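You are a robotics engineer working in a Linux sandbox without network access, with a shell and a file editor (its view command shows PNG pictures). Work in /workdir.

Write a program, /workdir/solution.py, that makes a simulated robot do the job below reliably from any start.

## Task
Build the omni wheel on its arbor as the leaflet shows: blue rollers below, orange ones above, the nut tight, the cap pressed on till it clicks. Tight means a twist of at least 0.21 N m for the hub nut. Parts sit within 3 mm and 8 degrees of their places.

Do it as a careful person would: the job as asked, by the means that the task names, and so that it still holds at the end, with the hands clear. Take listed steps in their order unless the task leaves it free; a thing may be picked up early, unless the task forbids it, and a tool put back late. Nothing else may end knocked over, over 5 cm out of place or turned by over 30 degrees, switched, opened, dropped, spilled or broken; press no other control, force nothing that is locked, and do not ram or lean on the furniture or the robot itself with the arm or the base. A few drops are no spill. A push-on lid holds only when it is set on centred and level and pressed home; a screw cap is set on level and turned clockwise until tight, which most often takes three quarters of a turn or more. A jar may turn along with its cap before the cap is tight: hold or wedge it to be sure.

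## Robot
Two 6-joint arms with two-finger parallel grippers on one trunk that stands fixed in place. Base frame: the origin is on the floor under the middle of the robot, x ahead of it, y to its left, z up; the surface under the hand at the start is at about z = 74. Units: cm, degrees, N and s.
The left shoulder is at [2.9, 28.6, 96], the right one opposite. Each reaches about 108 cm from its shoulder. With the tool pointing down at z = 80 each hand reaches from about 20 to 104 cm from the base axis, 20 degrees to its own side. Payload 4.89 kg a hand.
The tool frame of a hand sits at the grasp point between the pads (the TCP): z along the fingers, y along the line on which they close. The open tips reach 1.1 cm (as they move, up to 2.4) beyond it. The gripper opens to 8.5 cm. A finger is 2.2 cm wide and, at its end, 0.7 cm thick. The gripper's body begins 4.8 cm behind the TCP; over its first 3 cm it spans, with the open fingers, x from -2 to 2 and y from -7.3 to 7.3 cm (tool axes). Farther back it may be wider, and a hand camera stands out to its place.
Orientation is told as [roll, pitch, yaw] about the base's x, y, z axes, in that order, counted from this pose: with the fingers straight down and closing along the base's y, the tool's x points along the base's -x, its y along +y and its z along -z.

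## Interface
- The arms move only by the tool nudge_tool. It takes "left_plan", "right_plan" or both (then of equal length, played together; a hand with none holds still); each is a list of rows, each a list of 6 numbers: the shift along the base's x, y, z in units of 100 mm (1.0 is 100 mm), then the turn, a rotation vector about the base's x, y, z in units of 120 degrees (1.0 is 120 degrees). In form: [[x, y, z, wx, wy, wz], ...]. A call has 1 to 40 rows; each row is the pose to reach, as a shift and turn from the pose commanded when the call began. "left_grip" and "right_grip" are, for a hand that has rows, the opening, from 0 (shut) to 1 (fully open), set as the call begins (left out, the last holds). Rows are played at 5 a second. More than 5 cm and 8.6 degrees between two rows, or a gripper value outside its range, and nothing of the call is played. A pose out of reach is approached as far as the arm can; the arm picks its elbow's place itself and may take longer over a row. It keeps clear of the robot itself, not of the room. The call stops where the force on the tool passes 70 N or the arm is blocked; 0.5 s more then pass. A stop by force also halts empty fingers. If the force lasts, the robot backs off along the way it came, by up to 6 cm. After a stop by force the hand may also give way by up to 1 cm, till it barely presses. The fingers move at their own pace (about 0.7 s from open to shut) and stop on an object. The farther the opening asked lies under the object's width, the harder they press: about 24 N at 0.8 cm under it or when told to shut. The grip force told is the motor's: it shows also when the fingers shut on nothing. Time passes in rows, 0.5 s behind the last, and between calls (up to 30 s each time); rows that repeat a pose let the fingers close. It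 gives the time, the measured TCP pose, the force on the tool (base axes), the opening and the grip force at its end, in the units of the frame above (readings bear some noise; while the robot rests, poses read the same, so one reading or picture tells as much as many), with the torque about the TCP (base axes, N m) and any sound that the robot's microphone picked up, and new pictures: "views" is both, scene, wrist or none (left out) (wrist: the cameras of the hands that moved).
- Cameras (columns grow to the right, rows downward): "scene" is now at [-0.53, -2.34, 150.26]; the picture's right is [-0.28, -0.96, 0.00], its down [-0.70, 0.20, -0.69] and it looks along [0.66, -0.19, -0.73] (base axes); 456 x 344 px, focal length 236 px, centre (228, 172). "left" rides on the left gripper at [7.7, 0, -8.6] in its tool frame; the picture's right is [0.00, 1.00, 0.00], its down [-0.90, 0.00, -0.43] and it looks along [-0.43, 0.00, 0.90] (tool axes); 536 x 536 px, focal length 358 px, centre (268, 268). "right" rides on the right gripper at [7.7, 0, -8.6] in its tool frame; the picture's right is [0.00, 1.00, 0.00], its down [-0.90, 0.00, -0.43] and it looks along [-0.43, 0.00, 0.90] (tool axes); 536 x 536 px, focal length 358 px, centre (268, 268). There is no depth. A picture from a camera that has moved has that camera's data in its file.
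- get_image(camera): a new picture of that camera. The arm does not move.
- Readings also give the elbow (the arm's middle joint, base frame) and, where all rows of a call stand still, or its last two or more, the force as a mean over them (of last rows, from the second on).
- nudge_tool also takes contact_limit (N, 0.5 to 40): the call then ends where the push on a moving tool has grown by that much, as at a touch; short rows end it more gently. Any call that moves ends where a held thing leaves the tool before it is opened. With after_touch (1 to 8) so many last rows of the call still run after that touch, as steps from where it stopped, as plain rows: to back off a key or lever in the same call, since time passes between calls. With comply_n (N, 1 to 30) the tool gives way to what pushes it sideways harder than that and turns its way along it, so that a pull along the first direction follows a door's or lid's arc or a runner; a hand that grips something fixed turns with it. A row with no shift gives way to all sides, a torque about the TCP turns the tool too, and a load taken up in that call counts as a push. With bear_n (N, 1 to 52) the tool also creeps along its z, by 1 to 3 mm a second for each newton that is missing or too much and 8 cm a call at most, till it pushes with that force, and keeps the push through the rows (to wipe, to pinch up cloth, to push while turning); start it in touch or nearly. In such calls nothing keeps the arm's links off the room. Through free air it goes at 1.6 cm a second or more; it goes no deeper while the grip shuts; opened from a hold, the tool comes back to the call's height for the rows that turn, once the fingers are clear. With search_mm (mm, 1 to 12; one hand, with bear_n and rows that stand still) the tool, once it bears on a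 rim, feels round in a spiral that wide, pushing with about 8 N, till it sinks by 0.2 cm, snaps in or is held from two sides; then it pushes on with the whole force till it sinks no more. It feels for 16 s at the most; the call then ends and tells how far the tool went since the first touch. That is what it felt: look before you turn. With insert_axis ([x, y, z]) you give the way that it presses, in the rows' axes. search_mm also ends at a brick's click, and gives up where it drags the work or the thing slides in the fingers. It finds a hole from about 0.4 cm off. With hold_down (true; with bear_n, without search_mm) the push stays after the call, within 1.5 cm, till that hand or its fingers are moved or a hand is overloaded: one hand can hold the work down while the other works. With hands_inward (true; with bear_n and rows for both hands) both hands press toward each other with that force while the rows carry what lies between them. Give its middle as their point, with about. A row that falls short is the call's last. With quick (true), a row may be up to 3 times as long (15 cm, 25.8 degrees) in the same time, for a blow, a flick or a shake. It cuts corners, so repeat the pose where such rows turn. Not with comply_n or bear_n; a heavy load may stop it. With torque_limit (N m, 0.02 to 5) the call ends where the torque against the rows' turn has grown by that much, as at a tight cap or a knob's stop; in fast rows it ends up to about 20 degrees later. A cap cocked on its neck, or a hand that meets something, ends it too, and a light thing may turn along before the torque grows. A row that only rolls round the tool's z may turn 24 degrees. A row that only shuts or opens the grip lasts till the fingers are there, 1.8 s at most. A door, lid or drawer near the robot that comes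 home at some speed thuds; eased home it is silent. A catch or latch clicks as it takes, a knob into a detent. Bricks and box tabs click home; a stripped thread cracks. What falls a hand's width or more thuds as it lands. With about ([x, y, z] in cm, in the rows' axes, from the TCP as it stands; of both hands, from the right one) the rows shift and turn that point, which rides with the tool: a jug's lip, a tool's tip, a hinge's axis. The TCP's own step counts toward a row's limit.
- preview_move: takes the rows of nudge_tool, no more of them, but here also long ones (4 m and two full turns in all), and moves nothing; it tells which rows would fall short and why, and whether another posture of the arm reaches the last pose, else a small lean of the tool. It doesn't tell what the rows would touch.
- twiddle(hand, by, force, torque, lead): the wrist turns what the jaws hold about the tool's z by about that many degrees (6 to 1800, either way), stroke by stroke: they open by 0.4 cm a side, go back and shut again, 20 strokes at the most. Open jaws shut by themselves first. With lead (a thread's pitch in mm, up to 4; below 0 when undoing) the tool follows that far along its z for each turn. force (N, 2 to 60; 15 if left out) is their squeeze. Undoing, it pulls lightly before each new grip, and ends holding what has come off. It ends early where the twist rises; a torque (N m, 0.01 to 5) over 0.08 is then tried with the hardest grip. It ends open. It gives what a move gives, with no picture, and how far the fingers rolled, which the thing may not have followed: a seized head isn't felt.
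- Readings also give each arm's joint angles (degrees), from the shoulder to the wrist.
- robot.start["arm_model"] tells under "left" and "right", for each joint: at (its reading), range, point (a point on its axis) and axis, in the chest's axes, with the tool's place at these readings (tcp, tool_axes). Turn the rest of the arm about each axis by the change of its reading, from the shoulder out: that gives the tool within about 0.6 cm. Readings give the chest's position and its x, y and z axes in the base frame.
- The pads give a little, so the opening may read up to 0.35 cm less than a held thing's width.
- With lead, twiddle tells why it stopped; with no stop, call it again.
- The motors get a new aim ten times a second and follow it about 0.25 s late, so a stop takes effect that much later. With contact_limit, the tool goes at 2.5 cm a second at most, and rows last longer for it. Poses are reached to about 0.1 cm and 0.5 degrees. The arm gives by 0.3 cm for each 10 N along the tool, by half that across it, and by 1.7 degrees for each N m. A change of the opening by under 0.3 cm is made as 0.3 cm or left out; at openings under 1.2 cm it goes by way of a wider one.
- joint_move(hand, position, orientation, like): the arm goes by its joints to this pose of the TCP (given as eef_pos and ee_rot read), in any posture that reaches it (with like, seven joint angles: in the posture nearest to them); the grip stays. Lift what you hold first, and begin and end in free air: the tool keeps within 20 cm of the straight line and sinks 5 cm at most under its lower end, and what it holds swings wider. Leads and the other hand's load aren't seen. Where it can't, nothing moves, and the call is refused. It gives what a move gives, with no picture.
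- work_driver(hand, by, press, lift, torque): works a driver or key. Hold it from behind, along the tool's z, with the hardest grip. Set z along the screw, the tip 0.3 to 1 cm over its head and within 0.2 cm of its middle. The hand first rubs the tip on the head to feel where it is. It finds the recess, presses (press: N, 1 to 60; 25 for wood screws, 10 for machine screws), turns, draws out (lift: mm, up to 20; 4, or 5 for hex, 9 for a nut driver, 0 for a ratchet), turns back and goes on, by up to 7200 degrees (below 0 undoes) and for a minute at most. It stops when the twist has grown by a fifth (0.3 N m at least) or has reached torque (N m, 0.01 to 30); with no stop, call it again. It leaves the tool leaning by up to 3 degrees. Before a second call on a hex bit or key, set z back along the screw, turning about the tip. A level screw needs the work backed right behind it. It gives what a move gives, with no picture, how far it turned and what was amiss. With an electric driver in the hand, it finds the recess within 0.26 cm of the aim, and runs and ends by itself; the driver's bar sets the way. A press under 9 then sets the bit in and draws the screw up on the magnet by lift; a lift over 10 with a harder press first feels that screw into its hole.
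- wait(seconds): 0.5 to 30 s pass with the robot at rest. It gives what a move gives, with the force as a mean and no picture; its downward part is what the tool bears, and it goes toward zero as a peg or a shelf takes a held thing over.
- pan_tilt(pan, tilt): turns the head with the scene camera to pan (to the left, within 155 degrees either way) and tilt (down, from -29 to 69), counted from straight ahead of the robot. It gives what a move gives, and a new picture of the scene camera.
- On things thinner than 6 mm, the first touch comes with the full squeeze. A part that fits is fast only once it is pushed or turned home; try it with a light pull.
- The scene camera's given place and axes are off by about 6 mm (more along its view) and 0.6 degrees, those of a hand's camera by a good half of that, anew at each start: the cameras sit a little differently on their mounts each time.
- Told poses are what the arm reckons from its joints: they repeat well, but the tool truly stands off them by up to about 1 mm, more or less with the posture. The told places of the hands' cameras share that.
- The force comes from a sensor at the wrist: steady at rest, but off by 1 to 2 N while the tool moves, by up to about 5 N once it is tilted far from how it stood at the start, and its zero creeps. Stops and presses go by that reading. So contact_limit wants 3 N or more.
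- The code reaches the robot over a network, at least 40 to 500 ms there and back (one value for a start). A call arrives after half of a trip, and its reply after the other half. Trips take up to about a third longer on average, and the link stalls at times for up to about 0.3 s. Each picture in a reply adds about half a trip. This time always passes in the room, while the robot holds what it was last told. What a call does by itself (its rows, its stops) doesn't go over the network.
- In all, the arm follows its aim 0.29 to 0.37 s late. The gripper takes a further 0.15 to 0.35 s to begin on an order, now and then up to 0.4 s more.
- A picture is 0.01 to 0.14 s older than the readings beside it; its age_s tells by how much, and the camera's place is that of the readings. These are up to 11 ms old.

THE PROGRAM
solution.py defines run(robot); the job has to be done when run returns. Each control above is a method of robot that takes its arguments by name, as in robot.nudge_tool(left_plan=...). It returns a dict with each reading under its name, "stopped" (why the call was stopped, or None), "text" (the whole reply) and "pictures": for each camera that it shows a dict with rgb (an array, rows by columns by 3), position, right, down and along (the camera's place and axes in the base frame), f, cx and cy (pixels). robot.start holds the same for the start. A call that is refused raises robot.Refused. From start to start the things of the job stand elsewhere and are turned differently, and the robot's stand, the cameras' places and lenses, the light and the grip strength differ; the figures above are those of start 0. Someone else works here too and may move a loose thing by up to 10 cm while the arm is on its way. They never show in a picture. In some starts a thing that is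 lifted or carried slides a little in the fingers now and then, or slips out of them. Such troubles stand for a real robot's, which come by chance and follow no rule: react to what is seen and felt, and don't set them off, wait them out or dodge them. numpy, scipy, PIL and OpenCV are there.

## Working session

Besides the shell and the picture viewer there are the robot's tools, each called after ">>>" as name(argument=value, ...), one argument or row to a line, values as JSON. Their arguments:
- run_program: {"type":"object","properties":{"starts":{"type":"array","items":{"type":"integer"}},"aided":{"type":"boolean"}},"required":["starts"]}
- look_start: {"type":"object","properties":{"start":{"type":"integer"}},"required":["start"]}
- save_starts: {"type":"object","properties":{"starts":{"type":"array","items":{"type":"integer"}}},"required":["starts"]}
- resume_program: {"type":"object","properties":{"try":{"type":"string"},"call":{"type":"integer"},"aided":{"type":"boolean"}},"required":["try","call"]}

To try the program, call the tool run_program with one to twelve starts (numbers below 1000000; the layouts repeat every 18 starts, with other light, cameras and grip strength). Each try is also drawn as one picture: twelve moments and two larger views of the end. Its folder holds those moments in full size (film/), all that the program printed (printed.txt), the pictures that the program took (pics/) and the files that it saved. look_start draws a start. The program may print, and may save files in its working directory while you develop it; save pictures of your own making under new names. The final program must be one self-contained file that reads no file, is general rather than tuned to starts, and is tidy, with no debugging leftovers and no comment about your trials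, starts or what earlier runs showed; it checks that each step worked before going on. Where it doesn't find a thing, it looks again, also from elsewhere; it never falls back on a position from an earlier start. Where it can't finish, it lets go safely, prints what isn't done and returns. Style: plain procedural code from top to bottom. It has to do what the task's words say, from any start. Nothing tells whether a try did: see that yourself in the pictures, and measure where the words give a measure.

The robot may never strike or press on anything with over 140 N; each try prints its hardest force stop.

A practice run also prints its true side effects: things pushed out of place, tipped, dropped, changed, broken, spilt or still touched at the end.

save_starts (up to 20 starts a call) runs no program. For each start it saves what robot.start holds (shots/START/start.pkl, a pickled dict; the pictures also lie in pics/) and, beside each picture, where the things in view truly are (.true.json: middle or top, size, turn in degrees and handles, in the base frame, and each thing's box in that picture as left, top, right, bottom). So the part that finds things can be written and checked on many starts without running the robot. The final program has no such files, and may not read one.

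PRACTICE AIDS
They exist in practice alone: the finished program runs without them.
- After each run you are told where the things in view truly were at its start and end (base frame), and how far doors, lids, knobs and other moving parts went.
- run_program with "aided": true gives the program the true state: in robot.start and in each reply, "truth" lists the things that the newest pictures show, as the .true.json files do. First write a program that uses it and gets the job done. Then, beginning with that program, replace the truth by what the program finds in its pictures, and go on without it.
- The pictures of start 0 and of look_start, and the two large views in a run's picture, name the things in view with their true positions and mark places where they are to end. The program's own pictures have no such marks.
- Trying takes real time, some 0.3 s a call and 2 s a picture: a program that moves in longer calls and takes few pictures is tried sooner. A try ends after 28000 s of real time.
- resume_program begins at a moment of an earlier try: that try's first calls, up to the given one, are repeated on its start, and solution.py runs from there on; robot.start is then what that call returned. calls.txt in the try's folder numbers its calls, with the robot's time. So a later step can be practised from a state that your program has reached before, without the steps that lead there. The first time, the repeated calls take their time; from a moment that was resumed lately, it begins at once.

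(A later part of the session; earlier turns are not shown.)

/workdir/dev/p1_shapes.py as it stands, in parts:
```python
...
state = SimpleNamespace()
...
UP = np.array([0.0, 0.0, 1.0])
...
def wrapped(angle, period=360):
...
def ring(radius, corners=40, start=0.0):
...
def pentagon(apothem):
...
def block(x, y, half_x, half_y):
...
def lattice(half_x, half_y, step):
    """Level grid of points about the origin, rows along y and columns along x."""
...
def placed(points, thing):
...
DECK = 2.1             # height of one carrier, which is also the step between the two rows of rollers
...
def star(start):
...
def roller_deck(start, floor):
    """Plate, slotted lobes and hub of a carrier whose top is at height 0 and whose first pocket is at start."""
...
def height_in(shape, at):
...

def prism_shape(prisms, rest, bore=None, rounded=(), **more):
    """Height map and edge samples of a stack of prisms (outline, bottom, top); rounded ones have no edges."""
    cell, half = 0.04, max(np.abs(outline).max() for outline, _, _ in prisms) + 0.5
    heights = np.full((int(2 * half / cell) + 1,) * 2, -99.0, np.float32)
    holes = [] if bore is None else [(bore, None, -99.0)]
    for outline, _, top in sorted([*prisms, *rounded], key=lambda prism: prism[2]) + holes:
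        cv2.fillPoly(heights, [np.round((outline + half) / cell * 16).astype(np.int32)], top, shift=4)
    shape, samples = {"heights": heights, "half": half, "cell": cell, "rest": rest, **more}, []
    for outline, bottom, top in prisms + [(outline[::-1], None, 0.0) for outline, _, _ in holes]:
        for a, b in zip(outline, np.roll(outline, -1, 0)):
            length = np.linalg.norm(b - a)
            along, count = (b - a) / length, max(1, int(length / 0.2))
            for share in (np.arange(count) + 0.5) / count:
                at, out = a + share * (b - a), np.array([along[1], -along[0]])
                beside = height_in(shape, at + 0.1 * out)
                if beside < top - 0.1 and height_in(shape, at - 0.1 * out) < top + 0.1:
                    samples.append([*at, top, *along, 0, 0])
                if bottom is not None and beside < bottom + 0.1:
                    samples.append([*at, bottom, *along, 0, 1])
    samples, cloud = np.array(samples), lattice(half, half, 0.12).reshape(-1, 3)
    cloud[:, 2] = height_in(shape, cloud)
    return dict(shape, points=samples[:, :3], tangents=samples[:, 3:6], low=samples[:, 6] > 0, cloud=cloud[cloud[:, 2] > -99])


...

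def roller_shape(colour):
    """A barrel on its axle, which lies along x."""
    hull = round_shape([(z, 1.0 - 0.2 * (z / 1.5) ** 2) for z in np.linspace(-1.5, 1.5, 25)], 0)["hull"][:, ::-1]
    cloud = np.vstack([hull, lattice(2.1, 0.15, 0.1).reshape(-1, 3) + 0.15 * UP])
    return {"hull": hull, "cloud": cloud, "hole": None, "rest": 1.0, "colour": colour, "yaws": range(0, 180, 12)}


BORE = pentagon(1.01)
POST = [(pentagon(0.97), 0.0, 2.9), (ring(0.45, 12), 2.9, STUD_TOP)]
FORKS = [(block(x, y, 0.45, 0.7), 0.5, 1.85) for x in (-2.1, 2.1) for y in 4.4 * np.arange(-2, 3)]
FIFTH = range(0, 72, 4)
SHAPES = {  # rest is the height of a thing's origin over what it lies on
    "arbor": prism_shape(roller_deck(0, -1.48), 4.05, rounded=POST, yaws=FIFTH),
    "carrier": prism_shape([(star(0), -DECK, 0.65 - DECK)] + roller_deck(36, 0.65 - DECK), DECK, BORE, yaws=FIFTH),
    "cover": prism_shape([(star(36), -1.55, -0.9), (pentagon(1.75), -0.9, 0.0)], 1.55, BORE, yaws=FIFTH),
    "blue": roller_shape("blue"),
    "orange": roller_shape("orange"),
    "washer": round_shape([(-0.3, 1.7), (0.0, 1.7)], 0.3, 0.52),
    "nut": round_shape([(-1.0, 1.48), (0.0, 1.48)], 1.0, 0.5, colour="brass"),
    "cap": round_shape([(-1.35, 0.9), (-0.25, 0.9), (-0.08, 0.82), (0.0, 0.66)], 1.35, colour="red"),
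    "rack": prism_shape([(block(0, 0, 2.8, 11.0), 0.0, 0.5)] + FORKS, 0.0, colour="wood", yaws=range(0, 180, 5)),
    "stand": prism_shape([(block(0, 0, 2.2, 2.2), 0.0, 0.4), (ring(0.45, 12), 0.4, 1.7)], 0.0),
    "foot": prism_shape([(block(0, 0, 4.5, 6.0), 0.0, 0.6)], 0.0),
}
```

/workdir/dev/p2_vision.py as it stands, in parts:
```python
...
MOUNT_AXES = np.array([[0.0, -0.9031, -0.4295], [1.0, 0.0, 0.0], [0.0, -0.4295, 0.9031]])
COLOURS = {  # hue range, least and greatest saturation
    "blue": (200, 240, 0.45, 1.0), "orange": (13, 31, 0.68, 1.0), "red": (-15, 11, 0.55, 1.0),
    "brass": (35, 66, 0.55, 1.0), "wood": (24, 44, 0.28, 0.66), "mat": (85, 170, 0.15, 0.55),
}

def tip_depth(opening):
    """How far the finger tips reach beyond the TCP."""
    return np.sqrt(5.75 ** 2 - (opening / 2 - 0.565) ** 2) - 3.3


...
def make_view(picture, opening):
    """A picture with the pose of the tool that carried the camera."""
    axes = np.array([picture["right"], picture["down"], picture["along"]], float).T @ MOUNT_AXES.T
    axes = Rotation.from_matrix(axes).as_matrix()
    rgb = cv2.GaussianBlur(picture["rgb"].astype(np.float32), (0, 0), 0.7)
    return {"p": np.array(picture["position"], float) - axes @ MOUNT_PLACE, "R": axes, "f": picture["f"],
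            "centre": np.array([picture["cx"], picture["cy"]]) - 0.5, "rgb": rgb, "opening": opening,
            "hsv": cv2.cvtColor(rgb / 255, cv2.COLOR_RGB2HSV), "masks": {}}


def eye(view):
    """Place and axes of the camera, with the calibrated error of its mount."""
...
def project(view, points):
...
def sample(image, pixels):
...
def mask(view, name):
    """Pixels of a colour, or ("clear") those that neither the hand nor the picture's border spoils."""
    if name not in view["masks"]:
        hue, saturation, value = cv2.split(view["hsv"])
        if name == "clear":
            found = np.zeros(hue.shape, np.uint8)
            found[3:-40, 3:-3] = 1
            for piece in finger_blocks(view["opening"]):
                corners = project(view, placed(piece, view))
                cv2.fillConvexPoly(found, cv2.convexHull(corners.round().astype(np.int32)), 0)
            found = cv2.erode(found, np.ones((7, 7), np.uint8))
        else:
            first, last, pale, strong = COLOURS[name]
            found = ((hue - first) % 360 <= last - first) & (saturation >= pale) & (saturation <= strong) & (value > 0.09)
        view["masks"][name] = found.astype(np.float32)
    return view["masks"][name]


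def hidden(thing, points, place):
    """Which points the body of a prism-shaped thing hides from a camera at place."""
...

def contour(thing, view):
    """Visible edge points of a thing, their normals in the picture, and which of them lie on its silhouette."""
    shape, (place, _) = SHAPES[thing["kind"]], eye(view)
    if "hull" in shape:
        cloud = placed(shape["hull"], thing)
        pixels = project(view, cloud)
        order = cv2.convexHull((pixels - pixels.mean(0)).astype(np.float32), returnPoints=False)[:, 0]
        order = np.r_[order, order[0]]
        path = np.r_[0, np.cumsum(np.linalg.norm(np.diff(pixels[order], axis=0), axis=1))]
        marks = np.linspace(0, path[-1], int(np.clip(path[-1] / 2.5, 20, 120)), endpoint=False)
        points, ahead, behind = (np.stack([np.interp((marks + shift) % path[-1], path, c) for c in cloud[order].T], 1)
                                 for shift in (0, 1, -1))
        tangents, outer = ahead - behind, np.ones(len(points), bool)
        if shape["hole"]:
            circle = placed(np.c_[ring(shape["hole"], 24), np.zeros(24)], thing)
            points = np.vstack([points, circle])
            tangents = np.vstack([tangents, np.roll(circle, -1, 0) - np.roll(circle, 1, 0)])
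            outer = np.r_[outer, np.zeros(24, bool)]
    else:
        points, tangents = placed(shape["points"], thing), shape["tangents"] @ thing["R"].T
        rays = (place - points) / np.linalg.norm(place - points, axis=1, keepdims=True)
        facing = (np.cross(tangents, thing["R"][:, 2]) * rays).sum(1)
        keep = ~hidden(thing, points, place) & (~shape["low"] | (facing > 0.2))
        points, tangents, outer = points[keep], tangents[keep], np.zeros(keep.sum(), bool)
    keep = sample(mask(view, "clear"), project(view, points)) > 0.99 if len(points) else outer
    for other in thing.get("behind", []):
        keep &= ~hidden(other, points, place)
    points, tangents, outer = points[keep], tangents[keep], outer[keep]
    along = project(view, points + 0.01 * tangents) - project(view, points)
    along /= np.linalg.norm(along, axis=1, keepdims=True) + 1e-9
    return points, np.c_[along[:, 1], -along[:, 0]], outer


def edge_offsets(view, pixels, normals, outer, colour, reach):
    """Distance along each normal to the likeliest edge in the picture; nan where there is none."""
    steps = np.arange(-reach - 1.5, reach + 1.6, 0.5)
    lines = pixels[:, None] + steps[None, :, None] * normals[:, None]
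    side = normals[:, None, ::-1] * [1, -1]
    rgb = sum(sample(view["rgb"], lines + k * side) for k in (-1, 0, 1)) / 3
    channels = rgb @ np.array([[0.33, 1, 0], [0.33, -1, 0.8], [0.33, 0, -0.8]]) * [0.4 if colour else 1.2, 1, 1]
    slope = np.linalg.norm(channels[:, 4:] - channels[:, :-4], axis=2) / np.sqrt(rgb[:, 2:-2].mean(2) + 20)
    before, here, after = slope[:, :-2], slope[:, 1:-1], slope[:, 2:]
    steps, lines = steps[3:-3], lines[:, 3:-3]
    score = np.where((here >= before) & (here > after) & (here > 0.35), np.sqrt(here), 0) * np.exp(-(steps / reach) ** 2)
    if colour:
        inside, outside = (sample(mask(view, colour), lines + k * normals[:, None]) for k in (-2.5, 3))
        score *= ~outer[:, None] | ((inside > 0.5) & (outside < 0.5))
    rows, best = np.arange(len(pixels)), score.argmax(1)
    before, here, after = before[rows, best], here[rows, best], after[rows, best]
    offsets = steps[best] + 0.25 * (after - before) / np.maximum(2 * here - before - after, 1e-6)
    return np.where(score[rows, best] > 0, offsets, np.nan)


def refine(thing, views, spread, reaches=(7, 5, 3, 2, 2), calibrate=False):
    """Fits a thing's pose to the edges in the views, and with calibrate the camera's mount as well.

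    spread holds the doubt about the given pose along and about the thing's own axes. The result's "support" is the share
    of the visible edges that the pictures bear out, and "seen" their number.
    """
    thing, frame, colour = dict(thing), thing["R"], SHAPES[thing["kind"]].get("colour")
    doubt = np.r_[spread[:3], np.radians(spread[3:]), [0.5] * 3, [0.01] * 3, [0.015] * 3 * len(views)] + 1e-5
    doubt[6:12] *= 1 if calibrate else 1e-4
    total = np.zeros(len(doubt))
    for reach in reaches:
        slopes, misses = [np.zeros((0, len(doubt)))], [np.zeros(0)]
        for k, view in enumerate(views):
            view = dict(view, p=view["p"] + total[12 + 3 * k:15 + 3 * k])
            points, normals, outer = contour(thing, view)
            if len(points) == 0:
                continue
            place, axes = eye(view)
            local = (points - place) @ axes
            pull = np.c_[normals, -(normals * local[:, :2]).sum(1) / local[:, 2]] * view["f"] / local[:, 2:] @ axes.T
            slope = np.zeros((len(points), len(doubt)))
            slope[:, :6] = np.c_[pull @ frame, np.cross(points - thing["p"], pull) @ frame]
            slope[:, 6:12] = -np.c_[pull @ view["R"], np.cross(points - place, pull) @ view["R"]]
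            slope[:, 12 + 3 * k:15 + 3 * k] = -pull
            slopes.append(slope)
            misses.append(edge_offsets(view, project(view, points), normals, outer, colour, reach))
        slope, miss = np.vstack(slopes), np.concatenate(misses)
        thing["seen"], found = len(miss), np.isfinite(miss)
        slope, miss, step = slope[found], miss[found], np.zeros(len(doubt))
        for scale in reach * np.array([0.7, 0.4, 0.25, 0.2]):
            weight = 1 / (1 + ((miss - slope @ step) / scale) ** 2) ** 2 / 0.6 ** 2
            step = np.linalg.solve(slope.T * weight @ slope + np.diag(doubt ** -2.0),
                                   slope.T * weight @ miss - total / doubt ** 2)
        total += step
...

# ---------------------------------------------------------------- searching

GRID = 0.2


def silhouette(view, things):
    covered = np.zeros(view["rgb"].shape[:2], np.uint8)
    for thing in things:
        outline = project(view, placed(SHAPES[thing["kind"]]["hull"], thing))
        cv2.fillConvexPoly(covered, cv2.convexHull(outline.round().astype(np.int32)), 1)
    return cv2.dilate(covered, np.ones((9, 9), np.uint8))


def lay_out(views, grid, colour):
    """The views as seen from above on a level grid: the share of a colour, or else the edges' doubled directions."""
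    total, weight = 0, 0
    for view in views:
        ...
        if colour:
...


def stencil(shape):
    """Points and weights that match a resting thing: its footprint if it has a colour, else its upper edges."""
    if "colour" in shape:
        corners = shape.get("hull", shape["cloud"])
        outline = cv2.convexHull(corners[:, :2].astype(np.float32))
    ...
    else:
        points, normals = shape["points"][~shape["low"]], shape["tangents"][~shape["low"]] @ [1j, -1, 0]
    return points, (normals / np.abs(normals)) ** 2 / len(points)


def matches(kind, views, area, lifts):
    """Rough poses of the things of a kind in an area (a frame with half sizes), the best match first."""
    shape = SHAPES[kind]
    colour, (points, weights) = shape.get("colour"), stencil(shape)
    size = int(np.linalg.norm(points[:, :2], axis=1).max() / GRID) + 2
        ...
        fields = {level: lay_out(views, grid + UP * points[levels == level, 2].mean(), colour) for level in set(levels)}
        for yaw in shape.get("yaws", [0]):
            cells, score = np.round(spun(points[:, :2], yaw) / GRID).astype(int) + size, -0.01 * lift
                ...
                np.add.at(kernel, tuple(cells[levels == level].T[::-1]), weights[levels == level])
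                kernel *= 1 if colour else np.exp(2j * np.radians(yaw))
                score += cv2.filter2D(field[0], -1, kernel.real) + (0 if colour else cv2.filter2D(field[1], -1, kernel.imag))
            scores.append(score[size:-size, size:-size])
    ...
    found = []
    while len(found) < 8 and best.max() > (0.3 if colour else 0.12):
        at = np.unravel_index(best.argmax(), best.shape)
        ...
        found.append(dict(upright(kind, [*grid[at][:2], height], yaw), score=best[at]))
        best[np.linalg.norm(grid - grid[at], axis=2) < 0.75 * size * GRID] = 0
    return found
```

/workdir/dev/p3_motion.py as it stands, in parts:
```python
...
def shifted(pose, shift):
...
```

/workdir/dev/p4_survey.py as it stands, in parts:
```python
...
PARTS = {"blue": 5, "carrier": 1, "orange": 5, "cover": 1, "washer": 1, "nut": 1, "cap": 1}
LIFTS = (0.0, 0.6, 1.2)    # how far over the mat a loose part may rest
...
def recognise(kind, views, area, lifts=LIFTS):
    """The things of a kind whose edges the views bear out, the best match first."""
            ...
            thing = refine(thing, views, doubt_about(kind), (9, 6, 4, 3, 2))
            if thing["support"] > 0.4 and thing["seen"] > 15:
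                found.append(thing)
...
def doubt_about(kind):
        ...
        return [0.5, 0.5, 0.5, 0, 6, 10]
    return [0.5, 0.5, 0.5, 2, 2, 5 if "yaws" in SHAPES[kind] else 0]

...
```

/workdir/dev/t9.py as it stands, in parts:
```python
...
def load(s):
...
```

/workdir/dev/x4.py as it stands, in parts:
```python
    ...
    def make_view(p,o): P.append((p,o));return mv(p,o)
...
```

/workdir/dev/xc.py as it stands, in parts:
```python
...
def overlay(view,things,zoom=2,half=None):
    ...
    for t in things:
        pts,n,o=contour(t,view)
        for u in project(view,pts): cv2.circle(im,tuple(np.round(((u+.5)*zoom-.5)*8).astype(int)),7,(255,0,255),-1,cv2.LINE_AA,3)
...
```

```bash
cd /workdir; python3 - <<'E'
import pickle
T=pickle.load(open('dev/truth.pkl','rb'))
for u in T[0]: print(u)
E
ls runs; ls runs/011_start0; ls start0/pics
```

```text
{'name': 'middle carrier', 'centre': [81.4, -0.4, 75.2], 'size': [10.7, 10.6, 2.1], 'yaw': 121.0, 'tilt': 0, 'foot_top_z': [74.2, 76.3], 'box': [158, 150, 182, 169]}
{'name': 'wheel cover', 'centre': [83.0, -37.3, 75.0], 'size': [10.7, 10.4, 1.5], 'yaw': -131.0, 'tilt': 0, 'foot_top_z': [74.2, 75.7], 'box': [235, 136, 256, 151]}
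{'name': 'blue roller', 'centre': [62.7, -12.7, 75.2], 'size': [4.2, 2.0, 2.0], 'yaw': 166.0, 'tilt': 0, 'foot_top_z': [74.2, 76.2], 'box': [204, 180, 208, 188]}
{'name': 'blue roller', 'centre': [89.7, -16.1, 75.2], 'size': [4.2, 2.0, 2.0], 'yaw': -9.0, 'tilt': 0, 'foot_top_z': [74.2, 76.2]}
{'name': 'blue roller', 'centre': [69.0, -1.0, 75.9], 'size': [4.2, 2.0, 2.0], 'yaw': 0.0, 'tilt': 0, 'foot_top_z': [74.9, 76.9], 'box': [173, 174, 178, 181]}
{'name': 'blue roller', 'centre': [62.0, 7.4, 75.2], 'size': [4.2, 2.0, 2.0], 'yaw': -153.0, 'tilt': 0, 'foot_top_z': [74.2, 76.2], 'box': [153, 192, 161, 200]}
{'name': 'blue roller', 'centre': [86.7, -26.5, 75.2], 'size': [4.2, 2.0, 2.0], 'yaw': -12.0, 'tilt': 0, 'foot_top_z': [74.2, 76.2]}
{'name': 'orange roller', 'centre': [61.1, 1.5, 75.2], 'size': [4.2, 2.0, 2.0], 'yaw': -115.0, 'tilt': 0, 'foot_top_z': [74.2, 76.2], 'box': [167, 192, 177, 197]}
{'name': 'orange roller', 'centre': [59.1, -33.4, 75.2], 'size': [4.2, 2.0, 2.0], 'yaw': 90.0, 'tilt': 0, 'foot_top_z': [74.2, 76.2], 'box': [251, 177, 261, 182]}
{'name': 'orange roller', 'centre': [70.8, -13.4, 75.2], 'size': [4.2, 2.0, 2.0], 'yaw': 4.0, 'tilt': 0, 'foot_top_z': [74.2, 76.2]}
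{'name': 'orange roller', 'centre': [61.8, -40.0, 75.2], 'size': [4.2, 2.0, 2.0], 'yaw': -112.0, 'tilt': 0, 'foot_top_z': [74.2, 76.2], 'box': [263, 169, 273, 174]}
{'name': 'orange roller', 'centre': [69.7, -17.3, 75.7], 'size': [4.2, 2.0, 2.0], 'yaw': 177.0, 'tilt': 0, 'foot_top_z': [74.7, 76.7], 'box': [210, 165, 215, 173]}
{'name': 'hub washer', 'centre': [61.0, -7.5, 75.5], 'size': [3.4, 3.4, 0.3], 'yaw': -90.0, 'tilt': 0, 'foot_top_z': [75.4, 75.7], 'box': [190, 186, 199, 192]}
{'name': 'hub nut', 'centre': [57.3, -9.3, 74.7], 'size': [3.0, 3.0, 1.0], 'yaw': 85.0, 'tilt': 0, 'foot_top_z': [74.2, 75.2], 'box': [197, 193, 205, 200]}
{'name': 'hub cap', 'centre': [61.1, -18.0, 74.9], 'size': [1.8, 1.8, 1.4], 'yaw': 113.0, 'tilt': 0, 'foot_top_z': [74.2, 75.5]}
{'name': 'network module', 'centre': [66.5, 36.5, 75.8], 'size': [2.0, 3.0, 1.6], 'yaw': -90.0, 'tilt': 0, 'foot_top_z': [75.0, 76.6], 'box': [74, 199, 81, 207]}
002_start1
003_start0
004_start0
005_start0
006_start0
007_start0
008_start0
009_start0
010_start0
011_start0
011_start1
011_start12
011_start13
011_start15
011_start16
011_start17
011_start2
011_start3
011_start4
011_start8
011_start9
P.pkl
calls.txt
film
film.png
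pics
printed.txt
solution.py
000_left.json
000_left.png
000_right.json
000_right.png
000_scene.json
000_scene.png
```

View /workdir/start0/pics/000_right.png

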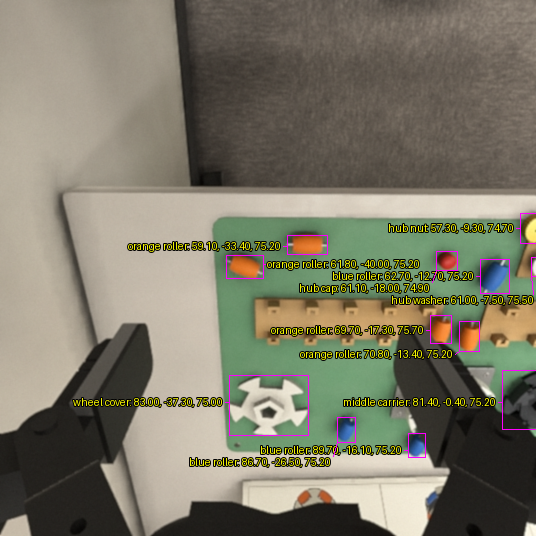

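```bash
cd /workdir; ls runs/011_start12/pics | head -20; cat dev/m.py; cat dev/t10.py; python3 dev/m.py view/a.png 3 0.9 1 runs/011_start12/pics/00[2-7]_right.png
```

```text
000_left.json
000_left.png
000_right.json
000_right.png
000_scene.json
000_scene.png
003_right.json
003_right.png
004_right.json
004_right.png
006_right.json
006_right.png
007_right.json
007_right.png
008_right.json
008_right.png
010_right.json
010_right.png
011_right.json
011_right.png
import sys,cv2,numpy as np
# usage: m.py out cols scale rot files...
out,cols,sc,rot=sys.argv[1],int(sys.argv[2]),float(sys.argv[3]),int(sys.argv[4])
ims=[]
for f in sys.argv[5:]:
    im=cv2.imread(f)
    if rot: im=im[::-1,::-1].copy()
    im=cv2.resize(im,None,fx=sc,fy=sc,interpolation=cv2.INTER_CUBIC if sc>1 else cv2.INTER_AREA)
    cv2.putText(im,'/'.join(f.split('/')[-3:])[-38:],(4,14),0,0.45,(0,255,255),1)
    ims.append(im)
H=max(i.shape[0] for i in ims);W=max(i.shape[1] for i in ims)
ims=[cv2.copyMakeBorder(i,0,H-i.shape[0],0,W-i.shape[1],0) for i in ims]
while len(ims)%cols: ims.append(ims[0]*0)
cv2.imwrite(out,np.vstack([np.hstack(ims[i:i+cols]) for i in range(0,len(ims),cols)]))
__name__='x'
exec(open('dev/t9.py').read())
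ims=[]
for s in (12,2,1,9):
    views,close,m=load(s)
    area = dict(shifted(state.mat, -state.mat["R"][:, 0]), half=state.mat["half"] + [3.5, 7])
    for kind in ('nut','cap'):
        f=matches(kind,views,area,LIFTS)
        if not f: print(s,kind,'none');f=[upright('nut',[61.8,4.2,75.2],0)]
        t=refine(f[0],views,doubt_about(kind),(9,6,4,3,2));print(s,show(t))
        vs=sorted(views,key=lambda v:-len(contour(t,v)[0]))[:3]
        for v in vs:
            a=overlay(v,[t],5,30);v2=dict(v,rgb=v['rgb']*(.4+.6*mask(v,SHAPES[kind]['colour'])[...,None]));ims.append(np.vstack([a[50:250],overlay(v2,[dict(t)],5,30)[50:250]]))
        print('   ',[sample(v['hsv'],project(v,placed(np.array([[.7,0,0]]),t)))[0].round(2) for v in vs])
sheet(ims,6)
```

```bash
cd /workdir; python3 dev/m.py view/a.png 3 0.9 1 $(ls runs/011_start12/pics/*_right.png | sed -n 2,7p)
```

```text
(no output)
```

View /workdir/view/a.png

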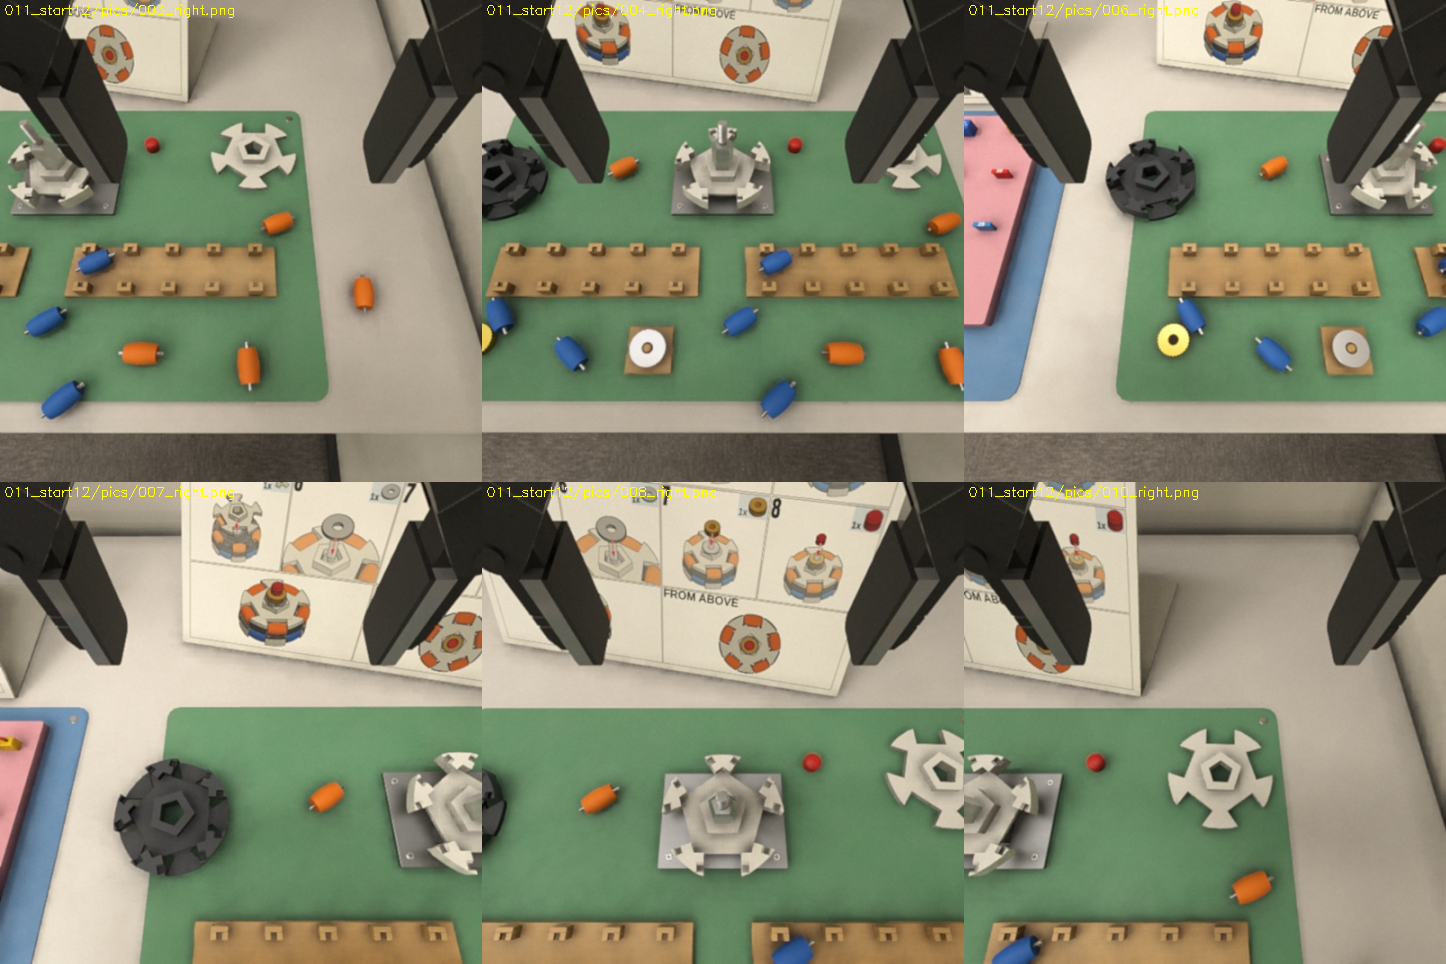

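```bash
cd /workdir; cat > dev/t11.py <<'E'
__name__='x'
exec(open('dev/t9.py').read())
import os
if not os.path.exists('dev/cal12.pkl'):
    C={}
    for s in (0,1,2,3,4,8,9,12,13,15,16,17):
        load(s);C[s]=(state.lens_place,state.lens_axes,state.wheel,state.mat,state.floor)
    pickle.dump(C,open('dev/cal12.pkl','wb'))
C=pickle.load(open('dev/cal12.pkl','rb'))
def quick(s):
    P,_=pickle.load(open(f'runs/011_start{s}/P.pkl','rb'))
    state.lens_place,state.lens_axes,state.wheel,state.mat,state.floor=C[s];state.built=[]
    V=[make_view(*p) for p in P];return V[:6],V[6:14]
if len(sys.argv)>1 and sys.argv[1]=='col':
  for s in C:
    views,close=quick(s);out=f'{s:2d}'
    for name,r,dz in (('hub nut',1.0,.5),('hub cap',.4,.6),('hub washer',1.1,.15),('wheel cover',2.6,.0),('middle carrier',2.6,0)):
        u=[u for u in T[s] if u['name']==name][0]
        pts=np.c_[ring(r,16),np.full(16,dz)]+u['centre'];out+=' | '+name.split()[1]
        L=[]
        for v in views:
            px=project(v,pts)
            if sample(mask(v,'clear'),px).min()>.99:
                h=np.median(sample(v['hsv'],px),0);m=np.median(v['hsv'][...,2][mask(v,'mat')>0]);L.append((wrapped(h[0]),h[1],h[2],h[2]/m))
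        L=np.array(L)
        if name in('hub nut','hub cap'): out+=' h%.0f-%.0f s%.2f-%.2f v%.2f-%.2f'%(L[:,0].min(),L[:,0].max(),L[:,1].min(),L[:,1].max(),L[:,2].min(),L[:,2].max())
        else: out+=' s%.2f r%.2f-%.2f'%(L[:,1].max(),L[:,3].min(),L[:,3].max())
    print(out)
E
time python3 dev/t11.py col
```

```text
 0 | nut h40-42 s0.76-0.79 v0.57-0.77 | cap h3-4 s0.69-0.76 v0.67-0.77 | washer s0.07 r1.35-1.78 | cover s0.13 r1.27-1.45 | carrier s0.02 r0.45-0.57Traceback (most recent call last):
  File "/workdir/dev/t11.py", line 18, in <module>
    u=[u for u in T[s] if u['name']==name][0]
      ~~~~~~~~~~~~~~~~~~~~~~~~~~~~~~~~~~~~^^^
IndexError: list index out of range

real	0m9.032s
user	0m12.806s
sys	0m0.579s
```

```bash
cd /workdir; sed -i "s/u=\[u for u in T\[s\] if u\['name'\]==name\]\[0\]/u=[u for u in T[s] if u['name']==name]\n        if not u: continue\n        u=u[0]/" dev/t11.py; python3 dev/t11.py col
```

```text
 0 | nut h40-42 s0.76-0.79 v0.57-0.77 | cap h3-4 s0.69-0.76 v0.67-0.77 | washer s0.07 r1.35-1.78 | cover s0.13 r1.27-1.45 | carrier s0.02 r0.45-0.57
 1 | cap h3-3 s0.71-0.79 v0.53-0.63 | washer s0.03 r1.40-2.14 | cover s0.06 r1.26-1.42 | carrier s0.11 r0.48-0.58
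 2 | nut h38-42 s0.73-0.80 v0.56-0.90 | cap h4-6 s0.76-0.80 v0.53-0.63 | washer s0.11 r1.38-2.11 | cover s0.16 r1.48-1.52 | carrier s0.04 r0.45-0.48
 3 | nut h40-41 s0.78-0.80 v0.50-0.62 | cap h4-4 s0.77-0.80 v0.60-0.66 | washer s0.07 r1.42-2.11 | cover s0.13 r1.35-1.45 | carrier s0.02 r0.47-0.51
 4 | nut h39-55 s0.52-0.79 v0.53-1.00 | cap h3-3 s0.71-0.77 v0.66-0.71 | washer s0.05 r1.51-2.03 | cover s0.14 r1.18-1.36 | carrier s0.03 r0.45-0.53
 8 | nut h41-42 s0.74-0.75 v0.51-0.64 | cap h1-3 s0.70-0.74 v0.59-0.63 | washer s0.05 r1.32-2.07 | cover s0.01 r1.34-1.44 | carrier s0.15 r0.44-0.48
 9 | nut h41-53 s0.59-0.77 v0.81-1.00 | cap h5-6 s0.78-0.82 v0.54-0.59 | washer s0.14 r1.63-2.32 | cover s0.21 r1.36-1.54 | carrier s0.11 r0.46-0.53
12 | nut h56-56 s0.48-0.48 v1.00-1.00 | cap h4-6 s0.75-0.80 v0.70-0.72 | washer s0.10 r1.37-1.87 | cover s0.16 r1.38-1.50 | carrier s0.05 r0.46-0.50
13 | nut h41-42 s0.75-0.80 v0.39-0.57 | cap h2-3 s0.69-0.78 v0.45-0.55 | washer s0.04 r1.25-2.09 | cover s0.05 r1.48-1.57 | carrier s0.11 r0.47-0.48
15 | nut h40-47 s0.63-0.81 v0.49-0.99 | cap h4-4 s0.77-0.80 v0.62-0.68 | washer s0.08 r1.38-2.16 | cover s0.13 r1.47-1.54 | carrier s0.02 r0.43-0.47
16 | nut h39-42 s0.75-0.81 v0.49-0.89 | cap h3-4 s0.73-0.78 v0.56-0.57 | washer s0.09 r1.40-2.18 | cover s0.13 r1.55-1.66 | carrier s0.03 r0.45-0.48
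17 | nut h40-44 s0.71-0.82 v0.53-0.87 | cap h5-5 s0.78-0.82 v0.61-0.62 | washer s0.14 r1.26-1.98 | cover s0.18 r1.42-1.48 | carrier s0.07 r0.43-0.46
```

```bash
cd /workdir; python3 - <<'E'
import re
p=open('dev/p1_shapes.py').read()
a=p.index('    samples, cloud = np.array(samples)'); b=p.index('def roller_shape')
p=p[:a]+'''    samples, faces = np.array(samples), lattice(half, half, 0.35).reshape(-1, 3)
    faces[:, 2] = height_in(shape, faces)
    faces, low = faces[faces[:, 2] > -99], samples[:, 6] > 0
    return dict(shape, points=samples[:, :3], tangents=samples[:, 3:6], low=low, faces=faces, cloud=np.vstack([faces, samples[:, :3]]))


def round_shape(profile, rest, colour):
    """A convex solid about its z axis with the profile (z, radius)."""
    hull, faces = (np.vstack([np.c_[ring(radius * share, corners), np.full(corners, z)] for z, radius in profile])
                   for share, corners in ((1, 72), (0.7, 8)))
    return {"hull": hull, "faces": faces, "cloud": hull[::3], "rest": rest, "colour": colour}


'''+p[b:]
a=p.index('def roller_shape'); b=p.index('BORE =')
p=p[:a]+'''def roller_shape(colour):
    """A barrel on its axle, which lies along x."""
    barrel = round_shape([(z, 1.0 - 0.2 * (z / 1.5) ** 2) for z in np.linspace(-1.5, 1.5, 21)], 1.0, colour)
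    cloud = np.vstack([barrel["cloud"][:, ::-1], lattice(2.15, 0.15, 0.15).reshape(-1, 3) + 0.15 * UP])
    return dict(barrel, hull=barrel["hull"][:, ::-1], faces=barrel["faces"][:, ::-1], cloud=cloud, yaws=range(0, 180, 12))


'''+p[b:]
a=p.index('SHAPES = {')
p=p[:a]+'''SHAPES = {  # rest is the height of a thing's origin over what it lies on
    "arbor": prism_shape(roller_deck(0, -1.48), 4.05, "pale", rounded=POST, yaws=FIFTH),
    "carrier": prism_shape([(star(0), -DECK, 0.65 - DECK)] + roller_deck(36, 0.65 - DECK), DECK, "dark", BORE, yaws=FIFTH),
    "cover": prism_shape([(star(36), -1.55, -0.9), (pentagon(1.75), -0.9, 0.0)], 1.55, "pale", BORE, yaws=FIFTH),
    "blue": roller_shape("blue"),
    "orange": roller_shape("orange"),
    "washer": prism_shape([(ring(1.7, 48), -0.3, 0.0)], 0.3, "pale", ring(0.52, 24)),
    "nut": prism_shape([(ring(1.48, 48), -1.0, 0.0)], 1.0, "brass", ring(0.5, 24)),
    "cap": round_shape([(-1.35, 0.9), (-0.25, 0.9), (-0.08, 0.82), (0.0, 0.66)], 1.35, "red"),
    "rack": prism_shape([(block(0, 0, 2.8, 11.0), 0.0, 0.5)] + FORKS, 0.0, "wood", yaws=range(0, 180, 5)),
    "stand": prism_shape([(block(0, 0, 2.2, 2.2), 0.0, 0.4)], 0.0, "wood", rounded=[(ring(0.45, 12), 0.4, 1.7)]),
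    "foot": prism_shape([(block(0, 0, 4.5, 6.0), 0.0, 0.6)], 0.0, "pale"),
}
'''
p=p.replace('def prism_shape(prisms, rest, bore=None, rounded=(), **more):','def prism_shape(prisms, rest, colour, bore=None, rounded=(), yaws=(0,)):')
p=p.replace('"rest": rest, **more}, []','"rest": rest, "colour": colour, "yaws": yaws}, []')
p=p.replace('"rest": rest, "colour": colour}\n','"rest": rest, "colour": colour, "yaws": (0,)}\n')
open('dev/p1_shapes.py','w').write(p)

p=open('dev/p2_vision.py').read()
a=p.index('COLOURS = {'); b=p.index('def tip_depth')
p=p[:a]+'''COLOURS = {  # ranges of hue, saturation and value
    "blue": [((200, 240), (0.45, 1), (0.09, 1))],
    "orange": [((13, 31), (0.68, 1), (0.09, 1))],
    "red": [((-15, 13), (0.45, 1), (0.09, 1))],
    "brass": [((35, 46), (0.66, 1), (0.09, 1)), ((46, 66), (0.33, 1), (0.09, 1))],
    "wood": [((24, 44), (0.28, 0.66), (0.09, 1))],
    "mat": [((85, 170), (0.15, 0.55), (0.09, 1))],
    "pale": [((0, 360), (0, 0.26), (0.38, 1))],
    "dark": [((0, 360), (0, 0.3), (0, 0.38))],
}
GREYS = ("pale", "dark")


'''+p[b:]
p=p.replace('''            first, last, pale, strong = COLOURS[name]
            found = ((hue - first) % 360 <= last - first) & (saturation >= pale) & (saturation <= strong) & (value > 0.09)
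''','''            found = np.any([((hue - h[0]) % 360 <= h[1] - h[0]) & (s[0] <= saturation) & (saturation <= s[1])
                            & (v[0] <= value) & (value <= v[1]) for h, s, v in COLOURS[name]], 0)
''')
p=p.replace("cv2.cvtColor(rgb / 255, cv2.COLOR_RGB2HSV), \"masks\"","cv2.cvtColor(np.minimum(rgb / 255, 1), cv2.COLOR_RGB2HSV), \"masks\"")
a=p.index('def contour'); b=p.index('def edge_offsets')
p=p[:a]+'''def contour(thing, view):
    """Visible edge points of a thing and their normals in the picture."""
    shape, (place, _) = SHAPES[thing["kind"]], eye(view)
    if "hull" in shape:
        cloud = placed(shape["hull"], thing)
        pixels = project(view, cloud)
        order = cv2.convexHull((pixels - pixels.mean(0)).astype(np.float32), returnPoints=False)[:, 0]
        order = np.r_[order, order[0]]
        path = np.r_[0, np.cumsum(np.linalg.norm(np.diff(pixels[order], axis=0), axis=1))]
        marks = np.linspace(0, path[-1], int(np.clip(path[-1] / 2.5, 20, 120)), endpoint=False)
        points, ahead, behind = (np.stack([np.interp((marks + shift) % path[-1], path, c) for c in cloud[order].T], 1)
                                 for shift in (0, 1, -1))
        tangents, keep = ahead - behind, True
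    else:
        points, tangents = placed(shape["points"], thing), shape["tangents"] @ thing["R"].T
        rays = (place - points) / np.linalg.norm(place - points, axis=1, keepdims=True)
        facing = (np.cross(tangents, thing["R"][:, 2]) * rays).sum(1)
        keep = ~hidden(thing, points, place) & (~shape["low"] | (facing > 0.2))
    keep = keep & (sample(mask(view, "clear"), project(view, points)) > 0.99)
    points, tangents = points[keep], tangents[keep]
    along = project(view, points + 0.01 * tangents) - project(view, points)
    along /= np.linalg.norm(along, axis=1, keepdims=True) + 1e-9
    return points, np.c_[along[:, 1], -along[:, 0]]


'''+p[b:]
p=p.replace('def edge_offsets(view, pixels, normals, outer, colour, reach):','def edge_offsets(view, pixels, normals, shape, reach):')
p=p.replace('[0.4 if colour else 1.2, 1, 1]','[0.4 if "hull" in shape else 1.2, 1, 1]')
p=p.replace('''    if colour:
        inside, outside = (sample(mask(view, colour), lines + k * normals[:, None]) for k in (-2.5, 3))
        score *= ~outer[:, None] | ((inside > 0.5) & (outside < 0.5))
''','''    if "hull" in shape:
        inside, outside = (sample(mask(view, shape["colour"]), lines + k * normals[:, None]) for k in (-2.5, 3))
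        score *= (inside > 0.5) & (outside < 0.5)
''')
p=p.replace('thing, frame, colour = dict(thing), thing["R"], SHAPES[thing["kind"]].get("colour")','thing, frame, shape = dict(thing), thing["R"], SHAPES[thing["kind"]]')
p=p.replace('points, normals, outer = contour(thing, view)','points, normals = contour(thing, view)').replace('normals, outer, colour, reach))','normals, shape, reach))')
a=p.index('# ---------------------------------------------------------------- searching')
p=p[:a]+'''def has_colour(thing, views):
    """Whether the pictures show the thing's own colour where its faces would be."""
    shape = SHAPES[thing["kind"]]
    clear, right = (np.hstack([sample(mask(view, name), project(view, placed(shape["faces"], thing))) for view in views])
                    for name in ("clear", shape["colour"]))
    return clear @ right > 0.55 * clear.sum()


def confirmed(thing, views):
    return thing["support"] > 0.4 and thing["seen"] > 15 and has_colour(thing, views)


def silhouette(view, things):
    covered = np.zeros(view["rgb"].shape[:2], np.uint8)
    for thing in things:
        outline = project(view, placed(SHAPES[thing["kind"]]["cloud"], thing))
        cv2.fillConvexPoly(covered, cv2.convexHull(outline.round().astype(np.int32)), 1)
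    return cv2.dilate(covered, np.ones((9, 9), np.uint8))


def without(view, things):
    """The view with the things blanked out."""
    return dict(view, masks={"clear": mask(view, "clear") * (1 - silhouette(view, things))})


'''+p[a:]
a=p.index('def silhouette',p.index('GRID = 0.2')); b=p.index('def lay_out')
p=p[:a]+p[b:]
p=p.replace('''        if colour:
            seated =''','''        if colour not in GREYS:
            seated =''')
p=p.replace('''    if "colour" in shape:
        corners''','''    if shape["colour"] not in GREYS:
        corners''')
a=p.index('    if "hull" in shape:\n        points = np.c_[np.vstack'); b=p.index('def matches')
p=p[:a]+'''    points, normals = shape["points"][~shape["low"]], shape["tangents"][~shape["low"]] @ [1j, -1, 0]
    return points, normals ** 2 / len(points)


'''+p[b:]
p=p.replace('colour, (points, weights) = shape.get("colour"), stencil(shape)','colour, by_edges, (points, weights) = shape["colour"], shape["colour"] in GREYS, stencil(shape)')
p=p.replace('shape.get("yaws", [0])','shape["yaws"]')
p=p.replace('kernel *= 1 if colour else np.exp(2j * np.radians(yaw))','kernel *= np.exp(2j * np.radians(yaw)) if by_edges else 1')
p=p.replace('(0 if colour else cv2.filter2D(field[1], -1, kernel.imag))','(cv2.filter2D(field[1], -1, kernel.imag) if by_edges else 0)')
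p=p.replace('(0.3 if colour else 0.12)','(0.1 if by_edges else 0.3)')
p=p.replace('''size * GRID] = 0
    return found''','''size * GRID] = 0
    return [thing for thing in found if has_colour(thing, views)]''')
open('dev/p2_vision.py','w').write(p)
p=open('dev/p4_survey.py').read()
p=p.replace('if thing["support"] > 0.4 and thing["seen"] > 15:','if confirmed(thing, views):').replace('5 if "yaws" in SHAPES[kind] else 0]','5 if len(SHAPES[kind]["yaws"]) > 1 else 0]')
open('dev/p4_survey.py','w').write(p)
E
sed -i 's/pts,n,o=contour/pts,n=contour/' dev/xc.py; python3 dev/t9.py 0 1 2 9 12 13 | grep -v '^   [bo]'
```

```text
0 arbor [0.19, 0.11] 
1 arbor [0.24, 0.1] 
2 arbor [0.25] 
9 arbor [0.24] 
12 arbor [0.15, 0.12] 
13 arbor [0.27] 
```

```bash
cd /workdir; cat > dev/t12.py <<'E'
exec(open('dev/t11.py').read().split("if len(sys.argv)")[0])
for s in [int(a) for a in sys.argv[1:]] or C:
    views,close=quick(s);t0=time.time()
    area = dict(shifted(state.mat, -state.mat["R"][:, 0]), half=state.mat["half"] + [3.5, 7])
    out=f'{s:2d}'
    for kind in list(PARTS)+['rack']:
        f=recognise(kind,views,area,(0,) if kind=='rack' else LIFTS);out+=f' | {kind} '
        E=[]
        for t in f:
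            c=[np.array(u['centre']) for u in T[s] if u['name']==N.get(kind)]
            d=min(c,key=lambda c:np.linalg.norm(c[:2]-t['p'][:2])) if c else None
            e=np.linalg.norm(d[:2]-t['p'][:2]) if c else 99
            dz=t['p'][2]-(d[2] if kind in('blue','orange') else 74.2+SHAPES[kind]['rest']+1.2*(kind=='washer'))
            E.append((t['support'],e,dz))
        if kind in('blue','orange','rack'):
            g=[x for x in E if x[1]<1] or E;out+='%d s%.2f e%.2f z%.2f'%(len(f),min(x[0] for x in E),max(x[1] for x in g)%99,max(abs(x[2]) for x in g))
        else: out+=' '.join('%.2f %.2f %+.2f'%(x[0],min(x[1],9),x[2]) for x in E)
    print(out,'%.1f'%(time.time()-t0),flush=True)
E
python3 dev/t12.py
```

```text
 0 | blue 5 s0.72 e0.15 z0.05 | carrier 0.79 0.05 -0.09 | orange 5 s0.74 e0.11 z0.43 | cover 0.88 0.09 -0.04 | washer 0.97 0.03 -0.02 | nut 0.84 0.02 -0.11 | cap 0.59 0.04 -0.02 | rack 2 s0.73 e0.00 z0.06 5.9
 1 | blue 5 s0.86 e0.29 z0.57 | carrier 0.87 0.13 +0.08 | orange 5 s0.72 e0.15 z0.11 | cover 0.93 0.16 +0.10 | washer 0.93 0.11 +0.06 | nut 0.96 9.00 +0.13 | cap 0.59 0.11 +0.01 | rack 3 s0.44 e0.00 z0.13 5.8
 2 | blue 5 s0.87 e0.14 z0.12 | carrier 0.74 0.08 -0.05 | orange 5 s0.87 e0.13 z0.19 | cover 0.83 0.14 -0.07 | washer 0.97 0.05 -0.02 | nut 0.83 0.05 +0.07 | cap 0.56 0.05 -0.20 | rack 2 s0.77 e0.00 z0.08 5.9
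 3 | blue 5 s0.84 e0.12 z0.15 | carrier 0.87 0.12 -0.06 | orange 5 s0.92 e0.14 z0.26 | cover 0.96 0.22 +0.02 | washer 0.96 0.09 +0.00 | nut 1.00 0.15 -0.04 | cap 0.55 0.11 -0.12 | rack 3 s0.41 e0.00 z0.02 5.9
 4 | blue 5 s0.74 e0.15 z0.08 | carrier 0.84 0.06 -0.08 | orange 5 s0.85 e0.09 z0.11 | cover 0.91 0.23 -0.03 | washer 0.95 0.07 +0.01 | nut 0.96 0.07 -0.04 | cap 0.56 0.10 -0.04 | rack 2 s0.84 e0.00 z0.02 6.1
 8 | blue 5 s0.87 e0.13 z0.15 | carrier 0.79 0.05 -0.00 | orange 5 s0.85 e0.09 z0.05 | cover 0.79 0.09 -0.03 | washer 0.95 0.07 +0.07 | nut 0.84 0.07 -0.02 | cap 0.61 0.07 +0.10 | rack 3 s0.41 e0.00 z0.09 6.0
 9 | blue 5 s0.70 e0.23 z0.50 | carrier 0.76 0.04 -0.09 | orange 5 s0.78 e0.17 z0.08 | cover 0.82 0.11 -0.03 | washer 0.91 0.11 -0.00 | nut 0.74 0.02 +0.13 | cap 0.49 0.13 -0.12 | rack 2 s0.75 e0.00 z0.03 6.0
12 | blue 5 s0.77 e0.17 z0.15 | carrier 0.81 0.14 -0.03 | orange 5 s0.92 e0.47 z0.73 | cover 0.87 0.23 +0.01 | washer 0.97 0.09 +0.08 | nut 0.78 0.16 +0.20 | cap 0.48 0.21 +0.18 | rack 3 s0.42 e0.00 z0.03 6.3
13 | blue 5 s0.81 e0.17 z0.27 | carrier 0.86 0.10 -0.02 | orange 5 s0.91 e0.08 z0.09 | cover 0.90 0.04 +0.04 | washer 0.97 0.05 -0.03 | nut 0.84 0.05 +0.00 | cap 0.68 0.12 -0.03 | rack 3 s0.52 e0.00 z0.03 6.4
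15 | blue 5 s0.84 e0.07 z0.23 | carrier 0.83 0.10 +0.01 | orange 5 s0.88 e0.07 z0.15 | cover 0.91 0.14 +0.12 | washer 0.98 0.05 +0.12 | nut 0.96 0.05 +0.13 | cap 0.56 0.05 -0.05 | rack 3 s0.42 e0.00 z0.22 6.7
16 | blue 5 s0.81 e0.11 z0.11 | carrier 0.86 0.12 +0.03 | orange 5 s0.86 e0.18 z0.13 | cover 0.89 0.16 +0.09 | washer 0.92 0.12 +0.07 | nut 0.93 0.08 -0.01 | cap 0.69 0.06 -0.00 | rack 3 s0.46 e0.00 z0.09 6.4
17 | blue 5 s0.82 e0.14 z0.03 | carrier 0.84 0.03 -0.11 | orange 5 s0.89 e0.08 z0.11 | cover 0.91 0.08 -0.01 | washer 0.97 0.04 +0.02 | nut 0.90 0.04 +0.01 | cap 0.64 0.10 -0.13 | rack 3 s0.41 e0.00 z0.18 6.1
```

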